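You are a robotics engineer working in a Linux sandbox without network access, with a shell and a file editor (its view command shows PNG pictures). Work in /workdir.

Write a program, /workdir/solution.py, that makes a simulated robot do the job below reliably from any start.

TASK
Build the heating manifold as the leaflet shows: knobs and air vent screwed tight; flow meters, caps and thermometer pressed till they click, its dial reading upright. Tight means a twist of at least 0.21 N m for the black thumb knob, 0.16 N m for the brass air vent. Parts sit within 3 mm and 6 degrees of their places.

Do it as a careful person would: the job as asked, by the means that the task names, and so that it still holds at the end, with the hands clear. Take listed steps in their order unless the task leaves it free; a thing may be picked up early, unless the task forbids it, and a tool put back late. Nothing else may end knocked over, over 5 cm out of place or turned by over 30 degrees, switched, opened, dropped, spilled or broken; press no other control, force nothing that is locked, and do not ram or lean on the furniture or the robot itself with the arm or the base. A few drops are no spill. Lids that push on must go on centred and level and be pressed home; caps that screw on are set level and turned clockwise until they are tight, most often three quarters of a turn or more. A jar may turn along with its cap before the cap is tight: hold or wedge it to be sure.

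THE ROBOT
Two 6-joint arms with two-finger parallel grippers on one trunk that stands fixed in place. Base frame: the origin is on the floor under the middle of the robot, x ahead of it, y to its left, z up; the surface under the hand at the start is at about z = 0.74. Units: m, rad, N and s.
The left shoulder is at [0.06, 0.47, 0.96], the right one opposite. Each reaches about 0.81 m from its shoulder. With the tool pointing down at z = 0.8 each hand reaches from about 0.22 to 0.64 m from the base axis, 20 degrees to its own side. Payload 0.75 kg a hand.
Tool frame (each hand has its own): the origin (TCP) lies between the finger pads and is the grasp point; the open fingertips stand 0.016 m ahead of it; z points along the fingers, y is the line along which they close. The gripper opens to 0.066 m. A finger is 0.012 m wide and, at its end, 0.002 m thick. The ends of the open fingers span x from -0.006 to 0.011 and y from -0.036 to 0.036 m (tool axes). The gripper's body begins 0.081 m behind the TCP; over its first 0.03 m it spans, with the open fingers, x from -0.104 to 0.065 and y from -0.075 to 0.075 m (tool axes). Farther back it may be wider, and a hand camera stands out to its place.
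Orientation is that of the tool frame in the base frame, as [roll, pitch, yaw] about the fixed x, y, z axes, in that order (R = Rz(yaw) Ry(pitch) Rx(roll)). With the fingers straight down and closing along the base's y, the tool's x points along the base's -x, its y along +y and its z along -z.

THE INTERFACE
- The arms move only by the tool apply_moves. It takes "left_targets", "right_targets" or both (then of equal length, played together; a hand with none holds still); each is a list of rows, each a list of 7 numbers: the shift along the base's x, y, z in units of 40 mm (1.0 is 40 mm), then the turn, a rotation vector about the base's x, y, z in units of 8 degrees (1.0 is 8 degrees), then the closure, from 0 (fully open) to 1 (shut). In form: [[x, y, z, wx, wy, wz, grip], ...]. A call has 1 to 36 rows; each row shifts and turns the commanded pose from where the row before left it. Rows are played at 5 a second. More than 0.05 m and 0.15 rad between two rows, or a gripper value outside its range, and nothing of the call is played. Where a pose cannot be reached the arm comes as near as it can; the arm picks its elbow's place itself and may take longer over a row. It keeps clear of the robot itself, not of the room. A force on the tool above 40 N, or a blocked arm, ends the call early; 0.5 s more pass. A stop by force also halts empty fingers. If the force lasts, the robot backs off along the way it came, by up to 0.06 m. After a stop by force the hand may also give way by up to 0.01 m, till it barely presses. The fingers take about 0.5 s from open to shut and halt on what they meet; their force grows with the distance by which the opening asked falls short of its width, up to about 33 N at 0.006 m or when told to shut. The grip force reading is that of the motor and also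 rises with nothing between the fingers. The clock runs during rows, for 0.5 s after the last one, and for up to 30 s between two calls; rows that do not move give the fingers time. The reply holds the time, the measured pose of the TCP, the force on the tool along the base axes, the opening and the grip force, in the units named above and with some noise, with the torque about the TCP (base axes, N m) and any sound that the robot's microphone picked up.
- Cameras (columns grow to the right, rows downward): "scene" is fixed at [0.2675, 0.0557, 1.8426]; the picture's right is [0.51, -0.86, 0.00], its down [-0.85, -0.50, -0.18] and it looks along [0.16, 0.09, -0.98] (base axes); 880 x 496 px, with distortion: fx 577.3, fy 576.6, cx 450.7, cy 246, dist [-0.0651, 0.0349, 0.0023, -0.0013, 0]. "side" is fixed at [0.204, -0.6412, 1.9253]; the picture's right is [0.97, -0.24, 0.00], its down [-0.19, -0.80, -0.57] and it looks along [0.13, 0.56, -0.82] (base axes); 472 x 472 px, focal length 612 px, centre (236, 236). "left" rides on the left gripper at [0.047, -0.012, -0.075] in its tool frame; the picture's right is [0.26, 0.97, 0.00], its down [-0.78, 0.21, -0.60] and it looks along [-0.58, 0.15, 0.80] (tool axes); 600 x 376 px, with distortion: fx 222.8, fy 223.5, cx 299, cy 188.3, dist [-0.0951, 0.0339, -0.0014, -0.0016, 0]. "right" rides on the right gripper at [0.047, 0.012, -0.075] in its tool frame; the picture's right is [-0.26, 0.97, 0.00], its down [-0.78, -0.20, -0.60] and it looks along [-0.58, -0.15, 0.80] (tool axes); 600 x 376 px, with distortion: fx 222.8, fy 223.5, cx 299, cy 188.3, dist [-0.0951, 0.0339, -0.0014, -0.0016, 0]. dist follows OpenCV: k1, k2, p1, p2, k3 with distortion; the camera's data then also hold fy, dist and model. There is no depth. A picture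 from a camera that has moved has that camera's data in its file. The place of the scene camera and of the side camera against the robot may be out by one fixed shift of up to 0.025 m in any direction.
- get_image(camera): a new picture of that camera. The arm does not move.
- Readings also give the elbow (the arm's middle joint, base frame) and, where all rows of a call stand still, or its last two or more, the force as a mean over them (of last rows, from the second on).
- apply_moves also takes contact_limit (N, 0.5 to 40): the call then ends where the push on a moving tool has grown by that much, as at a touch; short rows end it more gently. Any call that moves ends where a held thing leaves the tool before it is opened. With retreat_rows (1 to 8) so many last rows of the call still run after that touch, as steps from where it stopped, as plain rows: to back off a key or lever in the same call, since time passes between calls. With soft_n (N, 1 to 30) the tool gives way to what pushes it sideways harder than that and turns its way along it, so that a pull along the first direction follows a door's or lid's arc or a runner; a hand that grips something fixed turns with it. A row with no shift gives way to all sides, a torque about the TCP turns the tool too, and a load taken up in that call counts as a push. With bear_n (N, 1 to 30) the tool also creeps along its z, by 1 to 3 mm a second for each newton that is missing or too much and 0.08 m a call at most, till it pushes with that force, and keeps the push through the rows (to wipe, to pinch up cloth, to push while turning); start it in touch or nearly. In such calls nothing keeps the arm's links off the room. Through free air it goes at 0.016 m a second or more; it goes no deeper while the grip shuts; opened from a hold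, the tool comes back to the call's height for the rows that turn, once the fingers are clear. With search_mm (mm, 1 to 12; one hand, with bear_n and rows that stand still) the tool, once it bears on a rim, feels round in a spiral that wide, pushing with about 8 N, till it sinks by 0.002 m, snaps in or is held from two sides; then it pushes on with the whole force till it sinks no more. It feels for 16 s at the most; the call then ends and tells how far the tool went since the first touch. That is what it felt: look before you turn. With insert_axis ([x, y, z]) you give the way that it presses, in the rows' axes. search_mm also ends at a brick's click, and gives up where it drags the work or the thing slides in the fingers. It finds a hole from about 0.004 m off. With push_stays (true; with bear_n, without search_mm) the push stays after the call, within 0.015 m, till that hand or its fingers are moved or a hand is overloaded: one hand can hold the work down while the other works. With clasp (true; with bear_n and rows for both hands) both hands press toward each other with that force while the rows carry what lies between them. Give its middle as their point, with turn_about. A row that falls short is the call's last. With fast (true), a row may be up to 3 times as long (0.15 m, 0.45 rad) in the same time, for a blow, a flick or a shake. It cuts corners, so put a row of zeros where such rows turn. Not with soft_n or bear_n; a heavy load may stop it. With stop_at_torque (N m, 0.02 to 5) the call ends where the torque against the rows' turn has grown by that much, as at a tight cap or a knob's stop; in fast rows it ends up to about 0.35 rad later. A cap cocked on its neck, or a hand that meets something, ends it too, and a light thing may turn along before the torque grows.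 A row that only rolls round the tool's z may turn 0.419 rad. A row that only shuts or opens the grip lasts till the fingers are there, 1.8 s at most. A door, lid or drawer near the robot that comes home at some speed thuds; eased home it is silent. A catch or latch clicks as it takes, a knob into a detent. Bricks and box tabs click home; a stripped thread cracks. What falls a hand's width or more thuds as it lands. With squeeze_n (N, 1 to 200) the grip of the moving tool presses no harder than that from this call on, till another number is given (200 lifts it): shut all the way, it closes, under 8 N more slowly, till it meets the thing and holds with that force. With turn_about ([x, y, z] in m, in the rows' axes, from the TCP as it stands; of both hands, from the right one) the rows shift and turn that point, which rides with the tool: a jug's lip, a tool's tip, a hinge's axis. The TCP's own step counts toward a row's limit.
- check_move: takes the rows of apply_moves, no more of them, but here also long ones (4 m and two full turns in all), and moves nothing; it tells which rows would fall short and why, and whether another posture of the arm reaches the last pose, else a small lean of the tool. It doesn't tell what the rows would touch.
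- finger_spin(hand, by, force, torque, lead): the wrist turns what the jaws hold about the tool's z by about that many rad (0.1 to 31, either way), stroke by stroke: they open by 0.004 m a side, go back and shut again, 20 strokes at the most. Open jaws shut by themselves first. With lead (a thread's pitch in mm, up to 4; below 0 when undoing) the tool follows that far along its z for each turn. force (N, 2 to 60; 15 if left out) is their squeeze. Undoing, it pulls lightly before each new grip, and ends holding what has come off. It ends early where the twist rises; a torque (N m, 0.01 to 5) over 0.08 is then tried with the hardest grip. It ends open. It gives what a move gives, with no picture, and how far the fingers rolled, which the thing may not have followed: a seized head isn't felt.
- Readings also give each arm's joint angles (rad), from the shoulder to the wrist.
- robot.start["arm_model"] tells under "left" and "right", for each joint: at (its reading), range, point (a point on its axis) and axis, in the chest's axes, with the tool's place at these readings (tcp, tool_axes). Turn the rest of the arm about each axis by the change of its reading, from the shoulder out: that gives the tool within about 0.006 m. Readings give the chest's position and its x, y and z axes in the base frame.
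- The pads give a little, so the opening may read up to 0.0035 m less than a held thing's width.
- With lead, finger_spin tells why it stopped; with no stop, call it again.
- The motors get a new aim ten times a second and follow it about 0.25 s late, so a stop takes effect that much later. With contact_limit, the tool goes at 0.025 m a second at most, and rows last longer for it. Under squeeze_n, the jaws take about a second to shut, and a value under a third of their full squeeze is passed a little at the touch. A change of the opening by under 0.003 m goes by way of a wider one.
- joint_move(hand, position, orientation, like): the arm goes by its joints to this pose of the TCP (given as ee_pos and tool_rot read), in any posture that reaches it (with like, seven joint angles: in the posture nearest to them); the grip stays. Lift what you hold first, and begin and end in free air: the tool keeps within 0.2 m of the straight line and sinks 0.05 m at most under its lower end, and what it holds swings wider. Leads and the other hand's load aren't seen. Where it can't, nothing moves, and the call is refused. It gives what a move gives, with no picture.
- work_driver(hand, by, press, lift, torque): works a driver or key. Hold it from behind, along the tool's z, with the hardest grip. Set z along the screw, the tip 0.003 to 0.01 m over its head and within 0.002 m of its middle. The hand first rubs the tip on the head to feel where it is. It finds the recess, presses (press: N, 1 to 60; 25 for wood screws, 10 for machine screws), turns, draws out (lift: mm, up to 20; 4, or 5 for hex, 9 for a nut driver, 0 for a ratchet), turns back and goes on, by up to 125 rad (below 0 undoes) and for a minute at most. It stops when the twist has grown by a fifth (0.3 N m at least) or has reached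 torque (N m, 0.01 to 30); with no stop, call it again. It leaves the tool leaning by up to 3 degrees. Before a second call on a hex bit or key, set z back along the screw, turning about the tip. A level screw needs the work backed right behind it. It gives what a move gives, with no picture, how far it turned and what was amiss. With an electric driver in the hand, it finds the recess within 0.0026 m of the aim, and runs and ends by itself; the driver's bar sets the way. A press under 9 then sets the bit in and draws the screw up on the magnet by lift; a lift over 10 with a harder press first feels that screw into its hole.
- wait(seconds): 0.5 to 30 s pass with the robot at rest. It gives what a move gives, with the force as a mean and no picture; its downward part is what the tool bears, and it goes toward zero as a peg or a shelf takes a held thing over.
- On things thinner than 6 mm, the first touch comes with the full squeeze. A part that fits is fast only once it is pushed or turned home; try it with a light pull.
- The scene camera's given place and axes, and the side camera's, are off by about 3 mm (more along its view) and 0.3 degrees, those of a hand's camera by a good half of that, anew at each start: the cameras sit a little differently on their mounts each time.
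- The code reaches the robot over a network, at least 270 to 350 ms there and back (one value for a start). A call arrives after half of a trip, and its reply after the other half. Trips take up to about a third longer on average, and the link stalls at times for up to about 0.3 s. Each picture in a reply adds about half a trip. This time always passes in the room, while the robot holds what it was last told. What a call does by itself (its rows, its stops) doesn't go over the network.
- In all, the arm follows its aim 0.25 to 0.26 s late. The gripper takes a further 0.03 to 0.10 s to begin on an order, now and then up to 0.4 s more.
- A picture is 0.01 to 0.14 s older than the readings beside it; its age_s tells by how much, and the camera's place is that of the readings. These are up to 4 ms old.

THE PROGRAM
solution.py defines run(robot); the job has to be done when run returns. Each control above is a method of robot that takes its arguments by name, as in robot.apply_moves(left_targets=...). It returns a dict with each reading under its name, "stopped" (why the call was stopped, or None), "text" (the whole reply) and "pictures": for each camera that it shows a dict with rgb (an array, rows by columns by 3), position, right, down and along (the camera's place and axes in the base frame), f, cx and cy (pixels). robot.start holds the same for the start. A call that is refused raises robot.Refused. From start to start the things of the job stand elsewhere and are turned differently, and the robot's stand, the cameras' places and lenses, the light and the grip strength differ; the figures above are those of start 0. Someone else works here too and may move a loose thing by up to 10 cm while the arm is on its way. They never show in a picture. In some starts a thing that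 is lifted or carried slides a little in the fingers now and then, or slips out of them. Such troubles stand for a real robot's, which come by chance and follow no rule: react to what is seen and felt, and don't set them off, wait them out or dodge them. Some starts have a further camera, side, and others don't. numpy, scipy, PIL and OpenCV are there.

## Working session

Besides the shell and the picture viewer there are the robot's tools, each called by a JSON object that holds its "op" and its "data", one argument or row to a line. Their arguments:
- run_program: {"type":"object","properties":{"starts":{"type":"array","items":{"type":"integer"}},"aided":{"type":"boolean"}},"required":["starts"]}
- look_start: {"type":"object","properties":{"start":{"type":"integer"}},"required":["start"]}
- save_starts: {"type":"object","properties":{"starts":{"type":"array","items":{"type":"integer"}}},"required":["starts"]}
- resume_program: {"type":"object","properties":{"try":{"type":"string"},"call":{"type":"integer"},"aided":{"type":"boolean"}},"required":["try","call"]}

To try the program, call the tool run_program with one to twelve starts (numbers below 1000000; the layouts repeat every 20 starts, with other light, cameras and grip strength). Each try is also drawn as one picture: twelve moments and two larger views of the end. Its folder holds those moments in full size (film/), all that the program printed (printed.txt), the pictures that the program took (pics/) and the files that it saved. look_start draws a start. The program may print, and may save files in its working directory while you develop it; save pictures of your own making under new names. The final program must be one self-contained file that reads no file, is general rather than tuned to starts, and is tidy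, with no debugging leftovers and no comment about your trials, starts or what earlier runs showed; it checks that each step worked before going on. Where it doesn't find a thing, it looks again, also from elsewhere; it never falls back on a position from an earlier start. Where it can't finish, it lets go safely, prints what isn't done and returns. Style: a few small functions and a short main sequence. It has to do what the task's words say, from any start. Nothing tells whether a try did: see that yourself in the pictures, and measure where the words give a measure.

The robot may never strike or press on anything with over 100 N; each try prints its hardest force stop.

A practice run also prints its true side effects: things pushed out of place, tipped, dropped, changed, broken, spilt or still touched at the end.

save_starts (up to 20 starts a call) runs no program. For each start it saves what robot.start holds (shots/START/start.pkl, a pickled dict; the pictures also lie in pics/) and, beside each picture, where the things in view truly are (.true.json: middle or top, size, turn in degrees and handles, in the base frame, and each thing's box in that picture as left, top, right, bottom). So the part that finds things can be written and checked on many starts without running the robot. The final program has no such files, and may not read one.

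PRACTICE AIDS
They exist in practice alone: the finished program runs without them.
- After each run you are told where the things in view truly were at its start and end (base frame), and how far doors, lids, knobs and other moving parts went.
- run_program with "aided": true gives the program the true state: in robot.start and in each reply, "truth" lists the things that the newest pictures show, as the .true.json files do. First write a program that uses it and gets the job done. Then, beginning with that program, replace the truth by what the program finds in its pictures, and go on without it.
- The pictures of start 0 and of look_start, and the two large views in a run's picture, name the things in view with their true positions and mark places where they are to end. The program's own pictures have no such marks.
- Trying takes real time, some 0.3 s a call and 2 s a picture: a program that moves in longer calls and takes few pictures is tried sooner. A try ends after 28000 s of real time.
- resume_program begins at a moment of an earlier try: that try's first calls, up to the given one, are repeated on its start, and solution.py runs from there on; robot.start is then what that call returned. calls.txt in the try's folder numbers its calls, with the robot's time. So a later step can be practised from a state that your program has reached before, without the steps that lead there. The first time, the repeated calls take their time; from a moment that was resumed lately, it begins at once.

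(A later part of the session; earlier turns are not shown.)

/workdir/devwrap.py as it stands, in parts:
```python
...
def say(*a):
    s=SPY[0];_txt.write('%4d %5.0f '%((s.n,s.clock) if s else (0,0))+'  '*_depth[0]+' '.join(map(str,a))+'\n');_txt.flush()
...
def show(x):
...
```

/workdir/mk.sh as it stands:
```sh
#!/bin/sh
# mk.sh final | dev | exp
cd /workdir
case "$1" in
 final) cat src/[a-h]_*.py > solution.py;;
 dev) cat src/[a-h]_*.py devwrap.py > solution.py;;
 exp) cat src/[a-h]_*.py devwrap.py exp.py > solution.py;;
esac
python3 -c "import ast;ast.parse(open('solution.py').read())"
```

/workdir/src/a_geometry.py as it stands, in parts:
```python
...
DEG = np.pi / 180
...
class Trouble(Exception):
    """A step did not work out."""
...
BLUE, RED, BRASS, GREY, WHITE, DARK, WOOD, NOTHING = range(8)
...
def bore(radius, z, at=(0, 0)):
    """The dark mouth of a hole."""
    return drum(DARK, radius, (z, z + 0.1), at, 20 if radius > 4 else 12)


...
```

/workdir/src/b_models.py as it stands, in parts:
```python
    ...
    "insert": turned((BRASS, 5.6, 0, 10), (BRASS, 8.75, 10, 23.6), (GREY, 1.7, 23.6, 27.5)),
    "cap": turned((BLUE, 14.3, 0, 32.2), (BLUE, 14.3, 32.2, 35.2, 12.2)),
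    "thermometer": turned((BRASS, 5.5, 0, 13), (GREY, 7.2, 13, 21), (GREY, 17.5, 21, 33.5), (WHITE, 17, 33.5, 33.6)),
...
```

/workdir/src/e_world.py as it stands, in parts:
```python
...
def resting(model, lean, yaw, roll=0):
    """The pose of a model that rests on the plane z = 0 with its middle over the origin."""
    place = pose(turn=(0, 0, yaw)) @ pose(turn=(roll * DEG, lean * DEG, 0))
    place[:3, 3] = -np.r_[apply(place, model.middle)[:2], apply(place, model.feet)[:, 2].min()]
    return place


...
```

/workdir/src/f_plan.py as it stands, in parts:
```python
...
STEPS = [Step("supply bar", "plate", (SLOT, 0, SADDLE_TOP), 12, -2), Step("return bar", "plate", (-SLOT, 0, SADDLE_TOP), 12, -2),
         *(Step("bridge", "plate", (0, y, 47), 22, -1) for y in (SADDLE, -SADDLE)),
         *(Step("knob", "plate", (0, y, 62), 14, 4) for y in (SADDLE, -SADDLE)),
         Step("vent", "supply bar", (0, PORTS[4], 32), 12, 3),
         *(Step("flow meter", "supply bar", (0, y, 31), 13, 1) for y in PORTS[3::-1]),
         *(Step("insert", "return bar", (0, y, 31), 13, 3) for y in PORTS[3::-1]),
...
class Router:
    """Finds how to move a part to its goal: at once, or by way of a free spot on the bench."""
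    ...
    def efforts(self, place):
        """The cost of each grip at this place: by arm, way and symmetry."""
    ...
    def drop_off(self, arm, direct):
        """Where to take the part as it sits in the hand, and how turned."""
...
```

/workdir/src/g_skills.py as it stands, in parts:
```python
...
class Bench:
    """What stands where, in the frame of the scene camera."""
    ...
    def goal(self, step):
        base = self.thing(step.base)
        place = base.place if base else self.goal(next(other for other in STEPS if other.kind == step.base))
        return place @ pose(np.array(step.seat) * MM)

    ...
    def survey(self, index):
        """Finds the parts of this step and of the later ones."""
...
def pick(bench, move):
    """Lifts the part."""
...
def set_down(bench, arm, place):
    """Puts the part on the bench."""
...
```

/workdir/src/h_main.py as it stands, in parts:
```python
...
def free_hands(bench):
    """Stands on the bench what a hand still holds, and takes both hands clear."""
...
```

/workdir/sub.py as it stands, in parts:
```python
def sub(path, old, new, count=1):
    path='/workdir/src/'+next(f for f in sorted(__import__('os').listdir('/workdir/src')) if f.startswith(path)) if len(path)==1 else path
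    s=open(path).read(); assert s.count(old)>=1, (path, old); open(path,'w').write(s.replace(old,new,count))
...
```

```bash
cd /workdir && sed -n 60,195p src/a_geometry.py; cat sub.py
```

```text
def difference(goal, start):
    """The step that nudges start into goal."""
    turn = Rotation.from_matrix(goal[:3, :3] @ start[:3, :3].T).as_rotvec()
    return np.r_[goal[:3, 3] - start[:3, 3], turn]


def lever(offset):
    """Maps a step of a pose to the step of a pose that rides with it at this offset."""
    result = np.eye(6)
    result[:3, 3:] = np.cross(np.eye(3), offset).T
    return result


def unit(vectors):
    return vectors / (np.linalg.norm(vectors, axis=-1, keepdims=True) + 1e-12)


def yaw_of(matrix):
    return np.arctan2(matrix[1, 0], matrix[0, 0])


def spread(xy, z, lean, yaw):
    """Covariance of a step, from standard deviations in millimetres and degrees."""
    return np.diag(np.square([xy * MM, xy * MM, z * MM, lean * DEG, lean * DEG, yaw * DEG]))


def wobble(place, pivot, xy, z, lean, spin):
    """Like spread, but the turns are about the pose's own axes, through a pivot given in its frame."""
    carry = np.eye(6)
    carry[3:, 3:] = place[:3, :3]
    carry = lever(-place[:3, :3] @ pivot) @ carry
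    return carry @ spread(xy, z, lean, spin) @ carry.T


def ramp(values, low, high):
    return np.clip((values - low) / (high - low), 0, 1)


# ---------------------------------------------------------------- solid models

BLUE, RED, BRASS, GREY, WHITE, DARK, WOOD, NOTHING = range(8)


def block(colour, x, y, z):
    (x0, x1), (y0, y1), (z0, z1) = sorted(x), sorted(y), sorted(z)
    ring = [(x0, y0), (x1, y0), (x1, y1), (x0, y1)]
    return colour, np.c_[ring, [z0] * 4], np.c_[ring, [z1] * 4]


def wedge(colour, lower, upper):
    """A solid between two level rectangles, each (x range, y range, z)."""
    return (colour, *(block(colour, x, y, (z, z))[1] for x, y, z in (lower, upper)))


def drum(colour, radius, z, at=(0, 0), sides=20, top_radius=None):
    angles = np.arange(sides) * 2 * np.pi / sides
    ring = np.c_[np.cos(angles), np.sin(angles)]
    return (colour, np.c_[at + ring * radius, [z[0]] * sides],
            np.c_[at + ring * (top_radius or radius), [z[1]] * sides])


def bore(radius, z, at=(0, 0)):
    """The dark mouth of a hole."""
    return drum(DARK, radius, (z, z + 0.1), at, 20 if radius > 4 else 12)


def moved(solid, position=(0, 0, 0), turn=(0, 0, 0)):
    colour, lower, upper = solid
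    return colour, apply(pose(position, turn), lower), apply(pose(position, turn), upper)


def fill(canvas, pixels, value):
    cv2.fillConvexPoly(canvas, cv2.convexHull((pixels * 16).astype(np.int32)), value, shift=4)


class Model:
    """Convex prisms, each (colour, lower ring, upper ring), with points sampled along their edges."""

    def __init__(self, solids, spacing=2.0):
        self.solids = solids
        planes, samples, self.first_plane = [], [], []
        for index, (colour, lower, upper) in enumerate(solids):
            sides = unit(np.cross(np.roll(lower, -1, 0) - lower, upper - lower))
            bottom = -unit(np.cross(lower, np.roll(lower, -1, 0)).sum(0))
            top = unit(np.cross(upper, np.roll(upper, -1, 0)).sum(0))
            self.first_plane.append(len(planes))
            planes += [np.r_[n, -n @ p * MM] for n, p in zip([*sides, bottom, top], [*lower, lower[0], upper[0]])]
            for i in range(len(lower)):
                for a, b, faces, sharp in ((lower[i - 1], lower[i], (bottom, sides[i - 1]), True),
                                           (upper[i - 1], upper[i], (top, sides[i - 1]), True),
                                           (lower[i], upper[i], (sides[i - 1], sides[i]), len(lower) < 8)):
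                    count = int(np.linalg.norm(b - a) / spacing + 0.877) or 1
                    samples += [np.r_[(a + (b - a) * (k + 0.5) / count) * MM, (b - a) / count * MM, *faces,
                                      sharp, colour, index] for k in range(count)]
        self.planes = np.array(planes, np.float32)
        samples = np.array(samples)
        colours = np.array([solid[0] for solid in solids])
        touching = (self.depths(samples[:, :3]) < 0.05 * MM) & (samples[:, 14:] != np.arange(len(solids)))
        samples = samples[~(touching & (samples[:, 13:14] == colours)).any(1)]
        self.points, self.spans, self.face_a, self.face_b = (samples[:, i:i + 3] for i in (0, 3, 6, 9))
        self.sharp, self.colour = samples[:, 12] > 0, samples[:, 13].astype(int)
        self.corners = np.vstack([ring for solid in solids for ring in solid[1:]]) * MM
        self.feet = np.vstack([ring for solid in solids for ring in solid[1:] if np.ptp(ring, axis=0).max() > 8]) * MM
        self.middle = (self.corners.min(0) + self.corners.max(0)) / 2
        self.core = np.vstack([0.6 * ring + 0.2 * (solid[1] + solid[2]).mean(0) for solid in solids for ring in solid[1:]]) * MM

    def posed(self, place):
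        """Each solid's colour and corners at this pose, the highest last."""
        solids = [(colour, apply(place, np.vstack(rings) * MM)) for colour, *rings in self.solids]
        return sorted(solids, key=lambda solid: solid[1][:, 2].max())

    def paint(self, shape, project, place, below=np.inf):
        """A picture of the colours of the solids that begin below this height."""
        canvas = np.full(shape, NOTHING, np.uint8)
        for colour, corners in self.posed(place):
            if corners[:, 2].min() < below:
                fill(canvas, project(corners), colour)
        return canvas

    def heights(self, points):
        return np.asarray(points, np.float32) @ self.planes[:, :3].T + self.planes[:, 3]

    def depths(self, points):
        """About how far each point lies outside each solid."""
        return np.maximum.reduceat(self.heights(points), self.first_plane, axis=1)

    def hides(self, points, eye, margin=-0.3 * MM):
        """Which points cannot be seen from the eye."""
        start, end = self.heights(points) - margin, self.heights(eye) - margin
        with np.errstate(divide="ignore", invalid="ignore"):
            crossing = start / (start - end)
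        enter = np.maximum.reduceat(np.where(start > 0, np.where(end > 0, 2, crossing), 0), self.first_plane, axis=1)
        leave = np.minimum.reduceat(np.where((start <= 0) & (end > 0), crossing, 1), self.first_plane, axis=1)
        return (enter < leave).any(1)
def sub(path, old, new, count=1):
    path='/workdir/src/'+next(f for f in sorted(__import__('os').listdir('/workdir/src')) if f.startswith(path)) if len(path)==1 else path
    s=open(path).read(); assert s.count(old)>=1, (path, old); open(path,'w').write(s.replace(old,new,count))
def between(path,a,b,new):
    path='/workdir/src/'+next(f for f in sorted(__import__('os').listdir('/workdir/src')) if f.startswith(path)) if len(path)==1 else path
    s=open(path).read();i=s.index(a);j=s.index(b,i) if b else len(s);open(path,'w').write(s[:i]+new+s[j:])
```

```bash
cd /workdir && cat src/c_vision.py
```

```text
# ---------------------------------------------------------------- pictures and edge fitting

# For each colour: how its outline shows in log red, green and blue (inside minus outside), and
# how much a mere step in brightness counts.
CONTRAST = np.array([(-0.7, 0, 0.7), (1.1, -1.1, 0), (0.3, 1.2, -1.5), (-1.3, 0, 1.3), (-0.6, 0.4, 1.0),
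                     (-1.0, -0.4, 0.7), (0.8, 0.8, -0.6)])
SHADING = np.array([0.15, 0.15, 0.25, 0.8, 0.3, 0.3, 0.3])

CELL = 2 * MM
GRID = np.stack(np.meshgrid(np.arange(0.12, 0.82, CELL), np.arange(-0.46, 0.70, CELL), indexing="ij"), -1)


def level(height):
    """Every fifth of the grid's points, at so many millimetres above the bench."""
    return np.insert(GRID[2::5, 2::5], 2, BENCH + height * MM, axis=2)


class View:
    """A picture with its lens and the believed pose of its camera."""

    def __init__(self, picture, camera, occluders=()):
        self.picture, self.camera, self.occluders = picture, camera, list(occluders)
        self.focal = np.array([picture["f"], picture.get("fy", picture["f"])])
        self.centre = np.array([picture["cx"], picture["cy"]])
        self.distortion = np.array(picture.get("dist", np.zeros(5)), float)
        self.size = np.array(picture["rgb"].shape[1::-1])
        self.logs = np.log(picture["rgb"].astype(np.float32) + 14)

    def project(self, points):
        local = apply(inverse(self.camera), points)
        flat = np.clip(local[..., :2] / np.maximum(local[..., 2:], 1e-3), -3, 3)
        x, y = flat[..., 0], flat[..., 1]
        k1, k2, p1, p2, k3 = self.distortion
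        r2 = x * x + y * y
        scale = 1 + r2 * (k1 + r2 * (k2 + r2 * k3))
        bent = np.stack([x * scale + 2 * p1 * x * y + p2 * (r2 + 2 * x * x),
                         y * scale + 2 * p2 * x * y + p1 * (r2 + 2 * y * y)], -1)
        return self.centre + self.focal * bent

    def sees(self, points):
        pixels = self.project(points)
        seen = ((pixels > 3) & (pixels < self.size - 4)).all(1)
        for model, place in self.occluders:
            back = inverse(place)
            seen[seen] = ~model.hides(apply(back, points[seen]), apply(back, self.camera[:3, 3]), 0.4 * MM)
        return seen

    def sharpness(self, points):
        """How well a level patch at each point shows."""
        sight = self.camera[:3, 3] - points
        return self.sees(points) * (self.focal[0] * MM * sight[:, 2] / (sight * sight).sum(1)) ** 2

    def materials(self):
        """How much, up to 255, each pixel looks like each of the colours, judged against the bench's brown."""
        points = level(0).reshape(-1, 3)
        column, row = self.project(points[self.sees(points)]).astype(int).T
        samples = self.logs[row, column]
        warmth = samples[:, 0] - samples[:, 2]
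        bench = np.median(samples[warmth >= np.median(warmth)], axis=0)
        red, green, blue = cv2.split(self.logs - bench)
        cold, light = blue - red, (red + green + blue) / 3
        is_blue = ramp(cold, 0.58, 0.82) * ramp(-red, -0.35, -0.15)
        pale, bright = ramp(cold, 0.12, 0.3) * (1 - is_blue), ramp(light, 0.05, 0.35)
        return np.uint8(255 * np.array([
            is_blue, ramp(red - 1.3 * green + 0.3 * blue, 0.12, 0.28), ramp(1.8 * green - 0.8 * red - blue, 0.1, 0.24),
            pale * (0.7 + 0.3 * bright), pale * (0.3 + 0.7 * bright), pale * (1 - 0.6 * bright),
            ramp(light, 0.1, 0.3) * ramp(-cold, -0.1, 0.02)]))

    def slopes(self, low, high, mixes, blur):
        """Gradients (x + iy) of mixes of the colours within a window, scaled to the height of a step."""
        smooth = cv2.GaussianBlur(self.logs[low[1]:high[1], low[0]:high[0]], (0, 0), blur)
        mixed = [cv2.transform(smooth, mix[None] * 1.25 * np.hypot(blur, 0.9)) for mix in mixes]
        return np.array([cv2.merge([cv2.Sobel(one, -1, dx, 1 - dx, ksize=1) for dx in (1, 0)]) for one in mixed]).view(np.complex64)


class Outline:
    """The edge points of a posed model that a view can see, and how they move with the pose."""

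    def __init__(self, view, model, place, most=500):
        eye = apply(inverse(place), view.camera[:3, 3])
        sight = eye - model.points
        front_a, front_b = (sight * model.face_a).sum(1) > 0, (sight * model.face_b).sum(1) > 0
        index = np.flatnonzero((front_a != front_b) | (front_a & model.sharp))
        points = apply(place, model.points[index])
        pixels = view.project(points)
        along = view.project(points + model.spans[index] @ place[:3, :3].T) - pixels
        framed = ((pixels > 3) & (pixels < view.size - 4)).all(1)
        length = np.linalg.norm(along, axis=1) * framed
        self.stride = max(1.5, length.sum() / (2 * most))
        pick = np.flatnonzero(np.diff(np.floor(np.cumsum(length) / self.stride), prepend=0) > 0)
        pick = pick[~model.hides(model.points[index[pick]], eye)]
        seen = view.sees(points[pick])
        self.share = framed.mean() * seen.sum() / max(len(seen), 1)
        pick = pick[seen]
        self.index, points, along = index[pick], points[pick], unit(along[pick])
        self.pixels = view.project(points)
        shifts = np.stack([view.project(points + 1e-5 * axis) - self.pixels for axis in np.eye(3)], -1) / 1e-5
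        self.motion = np.concatenate([shifts, np.cross((points - place[:3, 3])[:, None], shifts)], -1)
        outward = np.cross(model.spans[self.index], sight[self.index])
        outward *= np.sign((outward * (model.face_a + model.face_b)[self.index]).sum(1))[:, None]
        normals = along[:, ::-1] * (1, -1)
        self.normals = normals * np.sign(np.einsum("ni,nij,nj->n", normals, shifts, outward @ place[:3, :3].T))[:, None]
        self.colour = model.colour[self.index]
        self.rim = (front_a != front_b)[self.index]
        self.weight = np.where(self.rim, 1.0, 0.4)

    def strength(self, view, steps, blur):
        """For each step of the pose, how much the picture looks like the outline's edges there."""
        motion, steps = np.float32(self.motion), np.float32(steps)
        column, row = (np.int32(np.clip(steps @ motion[:, k].T + np.float32(self.pixels[:, k] + 0.5), 0, int(view.size[k]) - 1))
                       for k in (0, 1))
        low = np.maximum(np.array([column.min(), row.min()]) - 3 * blur, 0)
        colours, channel = np.unique(self.colour, return_inverse=True)
        slopes = view.slopes(low, np.array([column.max(), row.max()]) + 3 * blur, [np.full(3, 1 / 3), *CONTRAST[colours]], blur)
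        cell, across = (row - int(low[1])) * slopes.shape[2] + column - int(low[0]), np.complex64(self.normals @ (1, -1j))
        shade = np.abs((slopes.take(cell) * across).real) * np.float32(np.where(self.rim, SHADING[self.colour], 1))
        colour = np.maximum(-(slopes.take(cell + np.int32(channel + 1) * slopes[0].size) * across).real, 0) * self.rim
        return np.tanh(1.5 * (colour + shade)) @ np.float32(self.weight / self.weight.sum())

    def profiles(self, view, offsets):
        """Edge strength, interpolated, at these distances along each point's normal."""
        grid = (self.pixels[:, None] + offsets[:, None] * self.normals[:, None]).astype(np.float32)
        rise = np.gradient(cv2.remap(view.logs, grid, None, cv2.INTER_CUBIC, borderMode=cv2.BORDER_REPLICATE), offsets, axis=1)
        rise = cv2.GaussianBlur(rise, (9, 1), 2)
        colour = np.maximum(-np.einsum("nsc,nc->ns", rise, CONTRAST[self.colour]), 0)
        shade = np.abs(rise.mean(2))
        return 3 * np.where(self.rim[:, None], colour + SHADING[self.colour, None] * shade, shade)

    def offsets(self, view, reach):
        """For each point, the distance to the likeliest edge near it and that edge's weight."""
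        steps = np.arange(-2 * reach - 1.5, 2 * reach + 1.6, 0.25)
        profile = self.profiles(view, steps)
        peaks = (profile >= np.roll(profile, 1, 1)) & (profile > np.roll(profile, -1, 1))
        peaks[:, [0, -1]] = False
        merit = peaks * np.tanh(1.5 * profile) * np.exp(-0.5 * (steps / reach) ** 2)
        best = np.clip(merit.argmax(1), 1, len(steps) - 2)
        before, at, after = (profile[np.arange(len(best)), best + k] for k in (-1, 0, 1))
        fine = np.clip(0.5 * (after - before) / np.maximum(2 * at - before - after, 1e-6), -0.5, 0.5)
        return steps[best] + 0.25 * fine, merit.max(1) * self.weight


class Fit:
    """A model's pose in a view: the score tells how well its edges show, the share how much of it is in sight."""

    def __init__(self, view, model, guess, prior):
        self.view, self.model, self.guess = view, model, guess
        self.place, self.prior = guess, prior + 1e-14 * np.eye(6)
        self.score, self.share, self.information = 0.0, 0.0, np.zeros((6, 6))
        if self.search():
            self.polish()

    def search(self, draws=1500):
        """Draws poses from the prior and narrows down on the best of them, from blurred edges to sharp ones."""
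        random = np.random.default_rng(0)
        root, stiffness = np.linalg.cholesky(self.prior), np.linalg.inv(self.prior)
        steps, centre = None, np.zeros(6)
        for _ in range(8):
            outline = Outline(self.view, self.model, nudged(self.guess, centre), 110)
            if len(outline.index) < 12:
                return False
            moves = outline.motion.reshape(-1, 6) / np.sqrt(len(outline.index))
            if steps is None:
                width = np.linalg.norm(moves @ root)
                blur = 4 if width > 14 else 2 if width > 5 else 1
                steps = 1.3 * random.standard_normal((draws * (4 if width > 14 else 1), 6)) @ root.T
                steps[0] = 0
            else:
                cloud = np.linalg.inv(stiffness + moves.T @ moves * 6 / blur ** 2)
                steps = np.vstack([steps, np.repeat(steps, 15, 0) + random.multivariate_normal(np.zeros(6), cloud, 15 * len(steps), method="cholesky")])
            merit = outline.strength(self.view, steps - centre, blur) - 0.002 * (steps @ stiffness * steps).sum(1)
            steps = steps[np.argsort(-merit)[:30]]
            settled = np.linalg.norm(moves @ (steps[0] - centre)) < blur
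            centre = steps[0]
            if settled and blur == 1:
                break
            blur = max(1, blur // 2) if settled else blur
        self.place = nudged(self.guess, centre)
        return True

    def polish(self):
        """Gauss-Newton steps on the distances to the nearest edges."""
        stiffness = np.linalg.inv(self.prior)
        for reach in (1.8, 1.3, 1.0, 0.8, 0.8):
            outline = Outline(self.view, self.model, self.place)
            if len(outline.index) < 12:
                return
            offsets, weights = outline.offsets(self.view, reach)
            slopes = np.einsum("ni,nij->nj", outline.normals, outline.motion)
            weighted = slopes.T * weights * min(1.0, outline.stride / 8) / 0.5 ** 2
            self.information = weighted @ slopes
            pull = weighted @ offsets - stiffness @ difference(self.place, self.guess)
            self.place = nudged(self.place, np.linalg.solve(self.information + stiffness, pull))
        self.score = weights.sum() / outline.weight.sum()
        self.share = outline.share
```

```bash
cd /workdir && python3 - <<'E'
exec(open('sub.py').read())
sub('b','(BLUE, 14.3, 32.2, 35.2, 12.2)),','(BLUE, 14.3, 32.2, 35.2, 12.2), more=[bore(11.5, -0.1)]),')
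E
cat > exp.py <<'E'

def attempt(bench,f,*a):
    try: f(*a);return True
    except (Trouble,bench.robot.Refused) as e:
        say('FAILED',e);free_hands(bench);return False
def router_of(bench,thing): return Router(bench,thing,bench.goal(next(s for s in STEPS if s.kind==thing.kind)))
def shift(bench,thing,lean=None):
    router=router_of(bench,thing)
    if lean: router.attitudes=lambda:[resting(thing.model,lean,yaw*DEG) for yaw in range(0,360,30)]
    move=router.move(direct=False);say('SHIFT',lean,show(move))
    if np.isinf(move.cost): raise Trouble('no way')
    pick(bench,move);place,turn=router.drop_off(move.arm,False);set_down(bench,move.arm,place@turn)
def easiest(bench,kind,upright):
    things=[t for t in bench.loose if t.kind==kind and t.upright==upright]
    return min(things,key=lambda t:router_of(bench,t).efforts(t.place).min(),default=None)
def report(bench):
    print(bench.robot.n,[(t.kind,int(np.degrees(np.arccos(t.place[2,2]))),round(t.score,2)) for t in bench.loose if not t.upright],len(bench.loose))
def MAIN(robot):
    bench=Bench(robot);bench.survey(0);report(bench)
    for kind,lean in (('cap',90),('vent',90),('insert',80),('knob',112),('thermometer',112),('bridge',93),('flow meter',93)):
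        thing=easiest(bench,kind,True)
        if thing: attempt(bench,shift,bench,thing,lean)
    bench.survey(0);report(bench)
    for thing in list(bench.loose):
        if abs(thing.place[2,2])<0.8 and thing.kind!='flow meter': attempt(bench,shift,bench,thing,180)
    for _ in range(4):
        bench.survey(0);report(bench);bench.visits=[]
        fallen=[t for t in bench.loose if not t.upright]
        if not fallen: break
        for thing in fallen: attempt(bench,shift,bench,thing)
    free_hands(bench)
E
sh mk.sh exp; python3 t_find.py runs/021_start120 runs/021_start123 | cut -c1-300
```

```text
120 21 27s maxerr 3.0 of 16 | low flow m 0.49 insert 0.50 flow m 0.55 | false bridge/lying 0.36[ 0.76 -0.32] bridge/lying 0.34[ 0.76 -0.42] | rival insert 0.50 vs insert/lying 0.42 flow m/lying 0.59 vs flow m/lying 0.51 | lying flow m/lying 0.59
123 21 30s maxerr 4.1 of 16 | low supply 0.59 return 0.59 insert 0.60 | false bridge/lying 0.35[0.69 0.2 ] bridge/lying 0.33[ 0.75 -0.39] | rival insert 0.60 vs insert/lying 0.50 insert 0.62 vs insert/lying 0.52 | lying flow m/lying 0.63
```

{"op": "run_program", "data": {
  "starts": [182,184,186,194],
  "aided": true
}}

```text
start 182: the program ran to its end; ended at 1221 s after 469 calls; force stops 1, the hardest at 51 N; side effects: none; picture: runs/027_start182/film.png
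truly, at the start (base frame, m): red-banded supply bar middle [0.322, 0.026, 0.762], turned -91.0 degrees; blue-banded return bar middle [0.242, 0.049, 0.762], turned -94.0 degrees; clamp bridge middle [0.249, -0.18, 0.747], turned 10.0 degrees; clamp bridge middle [0.605, -0.311, 0.747], turned -111.0 degrees; brass valve insert middle [0.253, 0.228, 0.754], turned -71.0 degrees; brass valve insert middle [0.208, 0.268, 0.754], turned 51.0 degrees; brass valve insert middle [0.391, -0.019, 0.754], turned -132.0 degrees; brass valve insert middle [0.605, 0.33, 0.754], turned -6.0 degrees; black thumb knob middle [0.422, -0.164, 0.749], turned -26.0 degrees; black thumb knob middle [0.588, -0.142, 0.749], turned 99.0 degrees; flow meter middle [0.437, 0.39, 0.769], turned -171.0 degrees; blue valve cap middle [0.611, 0.008, 0.757], turned 142.0 degrees; flow meter middle [0.351, 0.194, 0.769], turned -91.0 degrees; blue valve cap middle [0.48, -0.261, 0.757], turned -117.0 degrees; flow meter middle [0.408, 0.217, 0.769], turned -159.0 degrees; blue valve cap middle [0.632, 0.159, 0.757], turned 14.0 degrees
truly, at the end (base frame, m): red-banded supply bar middle [0.322, 0.026, 0.762], turned -91.0 degrees; blue-banded return bar middle [0.242, 0.049, 0.762], turned -94.0 degrees; clamp bridge middle [0.273, -0.094, 0.747], turned -1.0 degrees; clamp bridge middle [0.605, -0.311, 0.747], turned -111.0 degrees; brass valve insert middle [0.253, 0.228, 0.754], turned -71.0 degrees; brass valve insert middle [0.208, 0.268, 0.754], turned 51.0 degrees; brass valve insert middle [0.337, -0.179, 0.754], turned 60.0 degrees; brass valve insert middle [0.605, 0.33, 0.754], turned -6.0 degrees; black thumb knob middle [0.422, -0.164, 0.749], turned -26.0 degrees; black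 thumb knob middle [0.588, -0.142, 0.749], turned 99.0 degrees; flow meter middle [0.275, 0.417, 0.769], turned 77.0 degrees; blue valve cap middle [0.611, 0.008, 0.757], turned 142.0 degrees; flow meter middle [0.351, 0.194, 0.769], turned -91.0 degrees; blue valve cap middle [0.476, -0.266, 0.757], turned -116.0 degrees; flow meter middle [0.408, 0.217, 0.769], turned -159.0 degrees; blue valve cap middle [0.632, 0.159, 0.757], turned 14.0 degrees
37 [] 20
188 [('cap', 85, np.float64(0.85)), ('vent', 85, np.float64(0.67)), ('flow meter', 95, np.float64(0.54)), ('insert', 78, np.float64(0.52))] 20
270 [('cap', 179, np.float64(0.59)), ('flow meter', 96, np.float64(0.55)), ('vent', 88, np.float64(0.58)), ('insert', 78, np.float64(0.54))] 20
405 [('cap', 91, np.float64(0.88))] 20
469 [] 20
calls 469 clock 1221 real 894 cpu 109 rss 240

start 184: the program ran to its end; ended at 1118 s after 432 calls; force stops 0; side effects: none; picture: runs/027_start184/film.png
truly, at the start (base frame, m): red-banded supply bar middle [0.314, 0.036, 0.762], turned -90.0 degrees; blue-banded return bar middle [0.246, 0.059, 0.762], turned 91.0 degrees; clamp bridge middle [0.367, -0.154, 0.747], turned 66.0 degrees; clamp bridge middle [0.327, -0.27, 0.747], turned -173.0 degrees; brass valve insert middle [0.59, 0.295, 0.754], turned 33.0 degrees; brass valve insert middle [0.451, 0.457, 0.754], turned -77.0 degrees; brass valve insert middle [0.39, 0.063, 0.754], turned -169.0 degrees; brass valve insert middle [0.585, 0.1, 0.754], turned 66.0 degrees; black thumb knob middle [0.422, -0.269, 0.749], turned -29.0 degrees; black thumb knob middle [0.493, -0.192, 0.749], turned 75.0 degrees; flow meter middle [0.469, 0.378, 0.769], turned 153.0 degrees; blue valve cap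 middle [0.267, -0.266, 0.757], turned 56.0 degrees; flow meter middle [0.424, 0.409, 0.769], turned 80.0 degrees; blue valve cap middle [0.236, -0.143, 0.757], turned -24.0 degrees; flow meter middle [0.613, 0.427, 0.769], turned 150.0 degrees; blue valve cap middle [0.605, 0.049, 0.757], turned 1.0 degrees
truly, at the end (base frame, m): 
37 [] 20
188 [('cap', 89, np.float64(0.92)), ('flow meter', 94, np.float64(0.65)), ('insert', 77, np.float64(0.63)), ('vent', 88, np.float64(0.57)), ('bridge', 54, np.float64(0.34))] 20
244 [('cap', 90, np.float64(0.91)), ('flow meter', 95, np.float64(0.64)), ('insert', 75, np.float64(0.63)), ('bridge', 130, np.float64(0.38))] 20
373 [('cap', 90, np.float64(0.8))] 20
432 [] 20
calls 432 clock 1118 real 829 cpu 111 rss 240

start 186: the program ran to its end; ended at 1329 s after 539 calls; force stops 1, the hardest at 40 N; side effects: none; picture: runs/027_start186/film.png
truly, at the start (base frame, m): red-banded supply bar middle [0.344, 0.049, 0.762], turned -86.0 degrees; blue-banded return bar middle [0.26, 0.065, 0.762], turned -90.0 degrees; clamp bridge middle [0.516, -0.218, 0.747], turned -94.0 degrees; clamp bridge middle [0.335, -0.191, 0.747], turned -97.0 degrees; brass valve insert middle [0.205, 0.057, 0.754], turned -101.0 degrees; brass valve insert middle [0.623, 0.253, 0.754], turned -47.0 degrees; brass valve insert middle [0.309, 0.501, 0.754], turned -20.0 degrees; brass valve insert middle [0.523, 0.213, 0.754], turned 58.0 degrees; black thumb knob middle [0.366, -0.134, 0.749], turned 6.0 degrees; black thumb knob middle [0.357, -0.303, 0.749], turned -147.0 degrees; flow meter middle [0.248, 0.421, 0.769], turned -38.0 degrees; blue valve cap middle [0.598, 0.027, 0.757], turned 145.0 degrees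; flow meter middle [0.37, 0.22, 0.769], turned -107.0 degrees; blue valve cap middle [0.308, -0.139, 0.757], turned 33.0 degrees; flow meter middle [0.45, 0.419, 0.769], turned 36.0 degrees; blue valve cap middle [0.595, -0.101, 0.757], turned -137.0 degrees
truly, at the end (base frame, m): red-banded supply bar middle [0.344, 0.049, 0.762], turned -86.0 degrees; blue-banded return bar middle [0.26, 0.065, 0.762], turned -90.0 degrees; clamp bridge middle [0.382, -0.24, 0.75], turned -60.0 degrees; clamp bridge middle [0.335, -0.19, 0.747], turned -96.0 degrees; brass valve insert middle [0.205, 0.057, 0.754], turned -101.0 degrees; brass valve insert middle [0.623, 0.253, 0.754], turned -47.0 degrees; brass valve insert middle [0.382, 0.359, 0.75], turned -95.0 degrees; brass valve insert middle [0.523, 0.213, 0.754], turned 58.0 degrees; black thumb knob middle [0.366, -0.134, 0.749], turned 6.0 degrees; black thumb knob middle [0.357, -0.303, 0.749], turned -147.0 degrees; flow meter middle [0.248, 0.421, 0.769], turned -38.0 degrees; blue valve cap middle [0.598, 0.027, 0.757], turned 145.0 degrees; flow meter middle [0.523, 0.408, 0.769], turned 30.0 degrees; blue valve cap middle [0.313, -0.135, 0.757], turned 35.0 degrees; flow meter middle [0.45, 0.419, 0.769], turned 36.0 degrees; blue valve cap middle [0.595, -0.101, 0.757], turned -137.0 degrees
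37 [] 20
209 [('insert', 81, np.float64(0.58)), ('vent', 89, np.float64(0.57)), ('bridge', 86, np.float64(0.68)), ('flow meter', 94, np.float64(0.54))] 20
244 [('bridge', 86, np.float64(0.75)), ('insert', 80, np.float64(0.6)), ('vent', 89, np.float64(0.57)), ('flow meter', 94, np.float64(0.54))] 20
363 [('flow meter', 96, np.float64(0.68)), ('insert', 79, np.float64(0.59)), ('bridge', 95, np.float64(0.52))] 20
468 [('bridge', 89, np.float64(0.69)), ('insert', 96, np.float64(0.55))] 20
539 [('bridge', 87, np.float64(0.59)), ('insert', 91, np.float64(0.34))] 20
calls 539 clock 1329 real 970 cpu 125 rss 249

start 194: the program ran to its end; ended at 1481 s after 604 calls; force stops 0; side effects: none; picture: runs/027_start194/film.png
truly, at the start (base frame, m): red-banded supply bar middle [0.386, 0.1, 0.762], turned -90.0 degrees; blue-banded return bar middle [0.273, 0.099, 0.762], turned -102.0 degrees; clamp bridge middle [0.626, -0.259, 0.747], turned -76.0 degrees; clamp bridge middle [0.32, -0.105, 0.747], turned 63.0 degrees; brass valve insert middle [0.377, 0.526, 0.754], turned -73.0 degrees; brass valve insert middle [0.395, 0.461, 0.754], turned -162.0 degrees; brass valve insert middle [0.633, 0.325, 0.754], turned -36.0 degrees; brass valve insert middle [0.553, 0.502, 0.754], turned 167.0 degrees; black thumb knob middle [0.364, -0.193, 0.749], turned -175.0 degrees; black thumb knob middle [0.289, -0.28, 0.749], turned -88.0 degrees; flow meter middle [0.268, 0.326, 0.769], turned -120.0 degrees; blue valve cap middle [0.43, -0.146, 0.757], turned -161.0 degrees; flow meter middle [0.484, 0.266, 0.769], turned 39.0 degrees; blue valve cap middle [0.643, -0.048, 0.757], turned 77.0 degrees; flow meter middle [0.436, 0.202, 0.769], turned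 152.0 degrees; blue valve cap middle [0.721, -0.187, 0.757], turned 53.0 degrees
truly, at the end (base frame, m): red-banded supply bar middle [0.386, 0.1, 0.762], turned -90.0 degrees; blue-banded return bar middle [0.273, 0.099, 0.762], turned -102.0 degrees; clamp bridge middle [0.626, -0.259, 0.747], turned -76.0 degrees; clamp bridge middle [0.331, -0.077, 0.798], turned 0.0 degrees; brass valve insert middle [0.377, 0.526, 0.754], turned -73.0 degrees; brass valve insert middle [0.395, 0.461, 0.754], turned -162.0 degrees; brass valve insert middle [0.633, 0.325, 0.754], turned -36.0 degrees; brass valve insert middle [0.469, 0.465, 0.754], turned -81.0 degrees; black thumb knob middle [0.364, -0.193, 0.749], turned -175.0 degrees; black thumb knob middle [0.289, -0.28, 0.749], turned -88.0 degrees; flow meter middle [0.268, 0.326, 0.769], turned -120.0 degrees; blue valve cap middle [0.419, -0.122, 0.757], turned 171.0 degrees; flow meter middle [0.484, 0.266, 0.769], turned 39.0 degrees; blue valve cap middle [0.643, -0.048, 0.757], turned 77.0 degrees; flow meter middle [0.326, 0.002, 0.769], turned 109.0 degrees; blue valve cap middle [0.721, -0.187, 0.757], turned 53.0 degrees
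37 [] 20
185 [('cap', 89, np.float64(0.87)), ('vent', 91, np.float64(0.59)), ('flow meter', 94, np.float64(0.58)), ('insert', 89, np.float64(0.55)), ('bridge', 90, np.float64(0.55))] 20
273 [('bridge', 179, np.float64(0.79)), ('cap', 179, np.float64(0.6)), ('flow meter', 95, np.float64(0.58)), ('vent', 90, np.float64(0.57)), ('insert', 92, np.float64(0.56))] 20
432 [('cap', 91, np.float64(0.86)), ('bridge', 90, np.float64(0.59))] 20
515 [('bridge', 176, np.float64(0.56))] 20
575 [('bridge', 179, np.float64(0.74))] 20
calls 604 clock 1481 real 1063 cpu 128 rss 244
```

```bash
cd /workdir && for s in 182 184 186 194; do echo == $s; grep -E "SHIFT|FAILED|TROUBLE|!!|survey" runs/027_start$s/log.txt | sed -E 's/ +/ /g; s/; the commanded.*//' | cut -c1-130; done
```

```text
== 182
 0 0 survey 0
 37 113 SHIFT 90 Move(7.5 cap(384.2 -267.0 740.1|-0.0 -0.0 y0.0) R tilt44 w28 aside)
 58 184 SHIFT 90 Move(7.7 vent(499.6 419.6 740.3|-0.0 0.1 y0.0) L tilt49 w29 aside)
 87 249 SHIFT 80 Move(6.7 insert(403.6 -13.3 740.1|0.0 -0.0 y-0.0) R tilt41 w18 aside)
 108 298 SHIFT 112 Move(inf knob(432.8 -160.2 740.1|-0.0 0.0 y0.0) R tilt10 w29 own)
 108 298 FAILED no way
 110 308 SHIFT 112 Move(inf thermometer(333.9 480.8 740.3|-0.0 -0.2 y133.8) R tilt10 w35 own)
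 110 308 FAILED no way
 110 308 SHIFT 93 Move(13.2 bridge(259.9 -175.6 740.0|-0.1 -0.0 y99.6) R tilt41 w20 aside)
 128 348 SHIFT 93 Move(8.5 flow meter(449.8 394.9 740.1|-0.0 -0.1 y-0.0) L tilt56 w15 aside)
 151 400 survey 0
 188 509 SHIFT 180 Move(33.0 cap(310.4 -265.1 753.0|59.5 -30.2 y66.7) R tilt54 w28 aside)
 209 563 SHIFT 180 Move(25.2 vent(398.6 442.3 752.9|62.6 27.0 y-64.5) L tilt29 w18 aside)
 220 595 TROUBLE in drop_off : nowhere to put the vent
 220 595 FAILED nowhere to put the vent
 220 595 TROUBLE in drop_off : nowhere to put the vent
 220 595 TROUBLE in drop_off : nowhere to put the vent
 231 615 !! apply_moves stopped in row 3 (left hand): the force on the tool passed its limit at 51 N (the readings are from after 
 231 615 TROUBLE in lower : stopped in row 3 (left hand): the force on the tool passed its limit at 51 N (the readings are from af
 235 628 SHIFT 180 Move(inf insert(332.2 -177.8 747.4|78.7 -0.9 y0.1) R tilt89 w18 own)
 235 628 FAILED no way
 235 628 survey 0
 270 729 SHIFT None Move(10.4 cap(290.0 -214.3 775.2|-0.1 0.1 y-0.2) R tilt37 w28 aside)
 295 783 SHIFT None Move(8.0 flow meter(748.4 307.3 753.2|-59.7 29.6 y-130.1) L tilt40 w15 aside)
 317 838 SHIFT None Move(7.3 vent(406.5 442.6 755.4|61.1 28.8 y26.8) L tilt40 w29 aside)
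 339 882 SHIFT None Move(5.3 insert(332.5 -177.9 747.6|78.1 -1.4 y0.1) R tilt34 w18 aside)
 369 945 survey 0
 405 1053 SHIFT None Move(6.3 cap(403.7 -211.2 756.1|33.3 -56.7 y-145.4) R tilt41 w28 aside)
 432 1112 survey 0
== 184
 0 0 survey 0
 37 110 SHIFT 90 Move(8.2 cap(261.8 -253.3 740.2|-0.1 -0.0 y-0.0) R tilt44 w28 aside)
 57 178 SHIFT 90 Move(7.9 vent(339.1 413.4 740.2|-0.1 -0.1 y-0.0) L tilt49 w29 aside)
 84 236 SHIFT 80 Move(7.1 insert(386.3 76.7 740.1|-0.0 0.0 y0.0) R tilt41 w18 aside)
 108 290 SHIFT 112 Move(inf knob(489.2 -179.0 740.0|-0.0 0.0 y0.0) R tilt10 w29 own)
 108 290 FAILED no way
 110 301 SHIFT 112 Move(inf thermometer(322.7 478.3 740.4|0.2 -0.4 y-89.5) R tilt10 w35 own)
 110 301 FAILED no way
 110 301 SHIFT 93 Move(13.5 bridge(322.8 -257.4 740.0|-0.1 -0.1 y-82.7) R tilt49 w20 aside)
 132 347 SHIFT 93 Move(8.7 flow meter(419.0 420.7 740.1|-0.0 -0.0 y-0.0) L tilt50 w15 aside)
 151 393 survey 0
 188 499 SHIFT 180 Move(inf cap(558.9 -135.8 753.9|2.6 -87.3 y-178.4) R tilt81 w28 own)
 188 499 FAILED no way
 188 499 SHIFT 180 Move(inf insert(497.7 -244.7 747.0|30.3 -56.9 y-149.0) R tilt78 w18 own)
 188 499 FAILED no way
 188 499 SHIFT 180 Move(33.9 vent(351.3 544.6 754.8|88.2 0.8 y92.7) L tilt33 w28 aside)
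 207 553 SHIFT 180 Move(inf bridge(643.3 252.0 745.4|54.7 -0.1 y90.2) None tilt0 wNone aside)
 207 553 FAILED no way
 209 565 survey 0
 244 660 SHIFT None Move(6.1 cap(558.3 -135.7 753.9|3.3 -86.6 y-175.4) R tilt47 w28 aside)
 277 729 TROUBLE in set_down : the cap is not where it was
 277 729 FAILED the cap is not where it was
 278 737 SHIFT None Move(7.2 flow meter(335.8 409.8 753.3|58.5 30.9 y111.8) L tilt39 w15 aside)
 304 787 SHIFT None Move(5.4 insert(497.8 -245.2 746.9|29.5 -56.6 y-149.4) R tilt40 w18 aside)
 336 852 SHIFT None Move(inf bridge(649.5 -49.9 761.0|50.0 1.0 y90.7) None tilt0 wNone aside)
 336 852 FAILED no way
 338 862 survey 0
 373 958 SHIFT None Move(6.0 cap(305.3 -196.4 755.3|76.0 14.0 y-167.0) R tilt35 w28 aside)
 395 1013 survey 0
== 186
 0 0 survey 0
 37 108 SHIFT 90 Move(7.7 cap(290.5 -141.0 740.1|-0.0 0.0 y-0.0) R tilt49 w28 aside)
 55 164 TROUBLE in drop_off : nowhere to put the cap
 55 164 FAILED nowhere to put the cap
 55 164 TROUBLE in drop_off : nowhere to put the cap
 55 164 TROUBLE in drop_off : nowhere to put the cap
 69 193 SHIFT 90 Move(8.1 vent(366.8 420.2 740.2|-0.0 -0.1 y0.0) L tilt50 w29 aside)
 91 239 SHIFT 80 Move(7.0 insert(291.6 499.8 740.2|-0.0 -0.0 y-0.0) L tilt44 w18 aside)
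 119 288 SHIFT 112 Move(inf knob(338.7 -305.3 740.1|0.0 -0.0 y0.0) R tilt10 w29 own)
 119 288 FAILED no way
 121 300 SHIFT 112 Move(inf thermometer(599.3 164.0 740.3|-0.5 0.1 y-164.6) R tilt10 w35 own)
 121 300 FAILED no way
 121 300 SHIFT 93 Move(21.8 bridge(497.7 -220.7 739.9|-0.1 -0.2 y175.4) R tilt36 w20 aside)
 143 343 SHIFT 93 Move(8.9 flow meter(353.7 217.6 740.0|-0.0 0.1 y0.0) L tilt44 w15 aside)
 172 401 survey 0
 209 508 SHIFT 180 Move(inf insert(295.0 396.8 748.1|59.1 29.4 y160.3) R tilt72 w18 own)
 209 508 FAILED no way
 209 508 SHIFT 180 Move(inf vent(491.3 539.7 757.1|31.9 -58.1 y120.3) R tilt80 w29 own)
 209 508 FAILED no way
 209 508 SHIFT 180 Move(inf bridge(324.3 -273.0 749.1|-6.4 82.7 y-173.6) R tilt87 w20 own)
 209 508 FAILED no way
 209 508 survey 0
 244 615 SHIFT None Move(23.4 bridge(324.5 -273.1 750.1|-6.4 82.7 y-173.6) R tilt36 w8 aside)
 265 663 SHIFT None Move(5.9 insert(295.3 396.8 748.2|58.9 29.2 y163.4) L tilt39 w18 aside)
 279 694 !! apply_moves stopped in row 1 (left hand): the force on the tool passed its limit at 40 N (the readings are from after 
 279 694 TROUBLE in shut : stopped in row 1 (left hand): the force on the tool passed its limit at 40 N (the readings are from aft
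 279 694 FAILED stopped in row 1 (left hand): the force on the tool passed its limit at 40 N (the readings are from after the stop
 283 708 SHIFT None Move(7.6 vent(492.0 540.7 757.3|31.7 -58.3 y120.9) L tilt39 w29 aside)
 308 757 SHIFT None Move(9.5 flow meter(288.3 527.8 754.8|30.5 -59.1 y-146.7) L tilt5 w15 aside)
 326 794 survey 0
 363 901 SHIFT None Move(7.8 flow meter(598.5 339.1 755.3|-28.5 60.5 y32.7) L tilt47 w15 aside)
 387 954 SHIFT None Move(8.7 insert(293.4 398.0 748.6|52.9 35.2 y168.3) L tilt25 w18 aside)
 406 988 SHIFT None Move(21.7 bridge(268.4 -245.5 798.0|6.6 -81.5 y47.7) R tilt47 w20 aside)
 432 1050 survey 0
 468 1151 SHIFT None Move(20.3 bridge(282.4 -257.7 798.4|60.9 29.1 y-29.6) R tilt41 w20 aside)
 499 1209 SHIFT None Move(10.1 insert(313.4 415.8 752.4|-27.9 61.3 y-168.1) L tilt19 w18 aside)
 502 1224 TROUBLE in approach : the insert is not where it was
 502 1224 FAILED the insert is not where it was
 504 1234 survey 0
 539 1329 SHIFT None Move(inf bridge(356.4 -229.8 749.8|29.1 -60.8 y29.2) R tilt88 w20 own)
 539 1329 FAILED no way
 539 1329 SHIFT None Move(inf insert(374.8 363.8 747.8|-68.6 -21.3 y89.6) None tilt0 wNone aside)
 539 1329 FAILED no way
== 194
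 0 0 survey 0
 37 110 SHIFT 90 Move(8.1 cap(425.8 -124.8 740.1|-0.1 0.0 y0.0) R tilt49 w28 aside)
 58 175 SHIFT 90 Move(7.6 vent(640.6 211.3 740.0|-0.1 -0.0 y0.0) L tilt49 w29 aside)
 83 227 SHIFT 80 Move(6.9 insert(548.8 523.6 740.0|-0.0 -0.0 y-0.0) L tilt41 w18 aside)
 104 265 SHIFT 112 Move(inf knob(284.2 -258.9 740.0|0.0 0.0 y-0.0) R tilt10 w29 own)
 104 265 FAILED no way
 106 277 SHIFT 112 Move(inf thermometer(536.6 294.7 742.2|-6.7 -1.0 y-22.4) R tilt5 w35 own)
 106 277 FAILED no way
 106 277 SHIFT 93 Move(10.3 bridge(316.3 -83.9 740.1|-0.1 -0.2 y-27.2) R tilt49 w20 aside)
 127 316 SHIFT 93 Move(9.0 flow meter(433.3 222.9 740.0|-0.1 0.0 y0.0) L tilt44 w15 aside)
 148 362 survey 0
 185 471 SHIFT 180 Move(23.9 cap(425.7 -234.5 754.7|0.4 89.0 y-1.5) R tilt42 w28 aside)
 208 529 SHIFT 180 Move(inf vent(273.3 483.0 755.3|87.6 2.1 y-94.5) R tilt101 w29 own)
 208 529 FAILED no way
 210 541 SHIFT 180 Move(inf insert(454.3 480.0 749.3|58.5 31.5 y-58.7) R tilt87 w18 own)
 210 541 FAILED no way
 210 541 SHIFT 180 Move(27.4 bridge(413.9 -81.0 798.1|-60.6 29.4 y152.4) R tilt41 w20 aside)
 237 590 survey 0
 273 691 SHIFT None Move(12.3 bridge(343.7 -75.5 755.1|0.0 0.1 y179.1) R tilt31 w20 aside)
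 293 738 SHIFT None Move(10.6 cap(445.6 -154.4 775.2|-0.1 0.0 y-80.1) R tilt43 w28 aside)
 317 783 SHIFT None Move(7.2 flow meter(417.6 598.8 754.2|60.4 -29.0 y58.9) L tilt51 w15 aside)
 346 846 SHIFT None Move(7.5 vent(273.5 483.4 754.8|88.0 1.9 y-90.6) L tilt34 w29 aside)
 371 890 SHIFT None Move(6.2 insert(454.0 480.2 749.9|57.6 32.3 y-57.2) L tilt37 w18 aside)
 395 932 survey 0
 432 1038 SHIFT None Move(7.5 cap(434.1 -136.3 755.9|33.0 -56.9 y-140.1) R tilt47 w28 aside)
 452 1086 SHIFT None Move(6.4 bridge(327.1 -62.3 798.4|-0.9 89.1 y-55.4) L tilt41 w20 aside)
 478 1150 survey 0
 515 1252 SHIFT None Move(27.5 bridge(625.0 99.0 761.3|-2.7 2.2 y144.0) L tilt40 w20 aside)
 538 1307 survey 0
 575 1411 SHIFT None Move(14.8 bridge(324.0 -131.5 755.0|0.1 0.0 y89.5) R tilt43 w20 aside)
```

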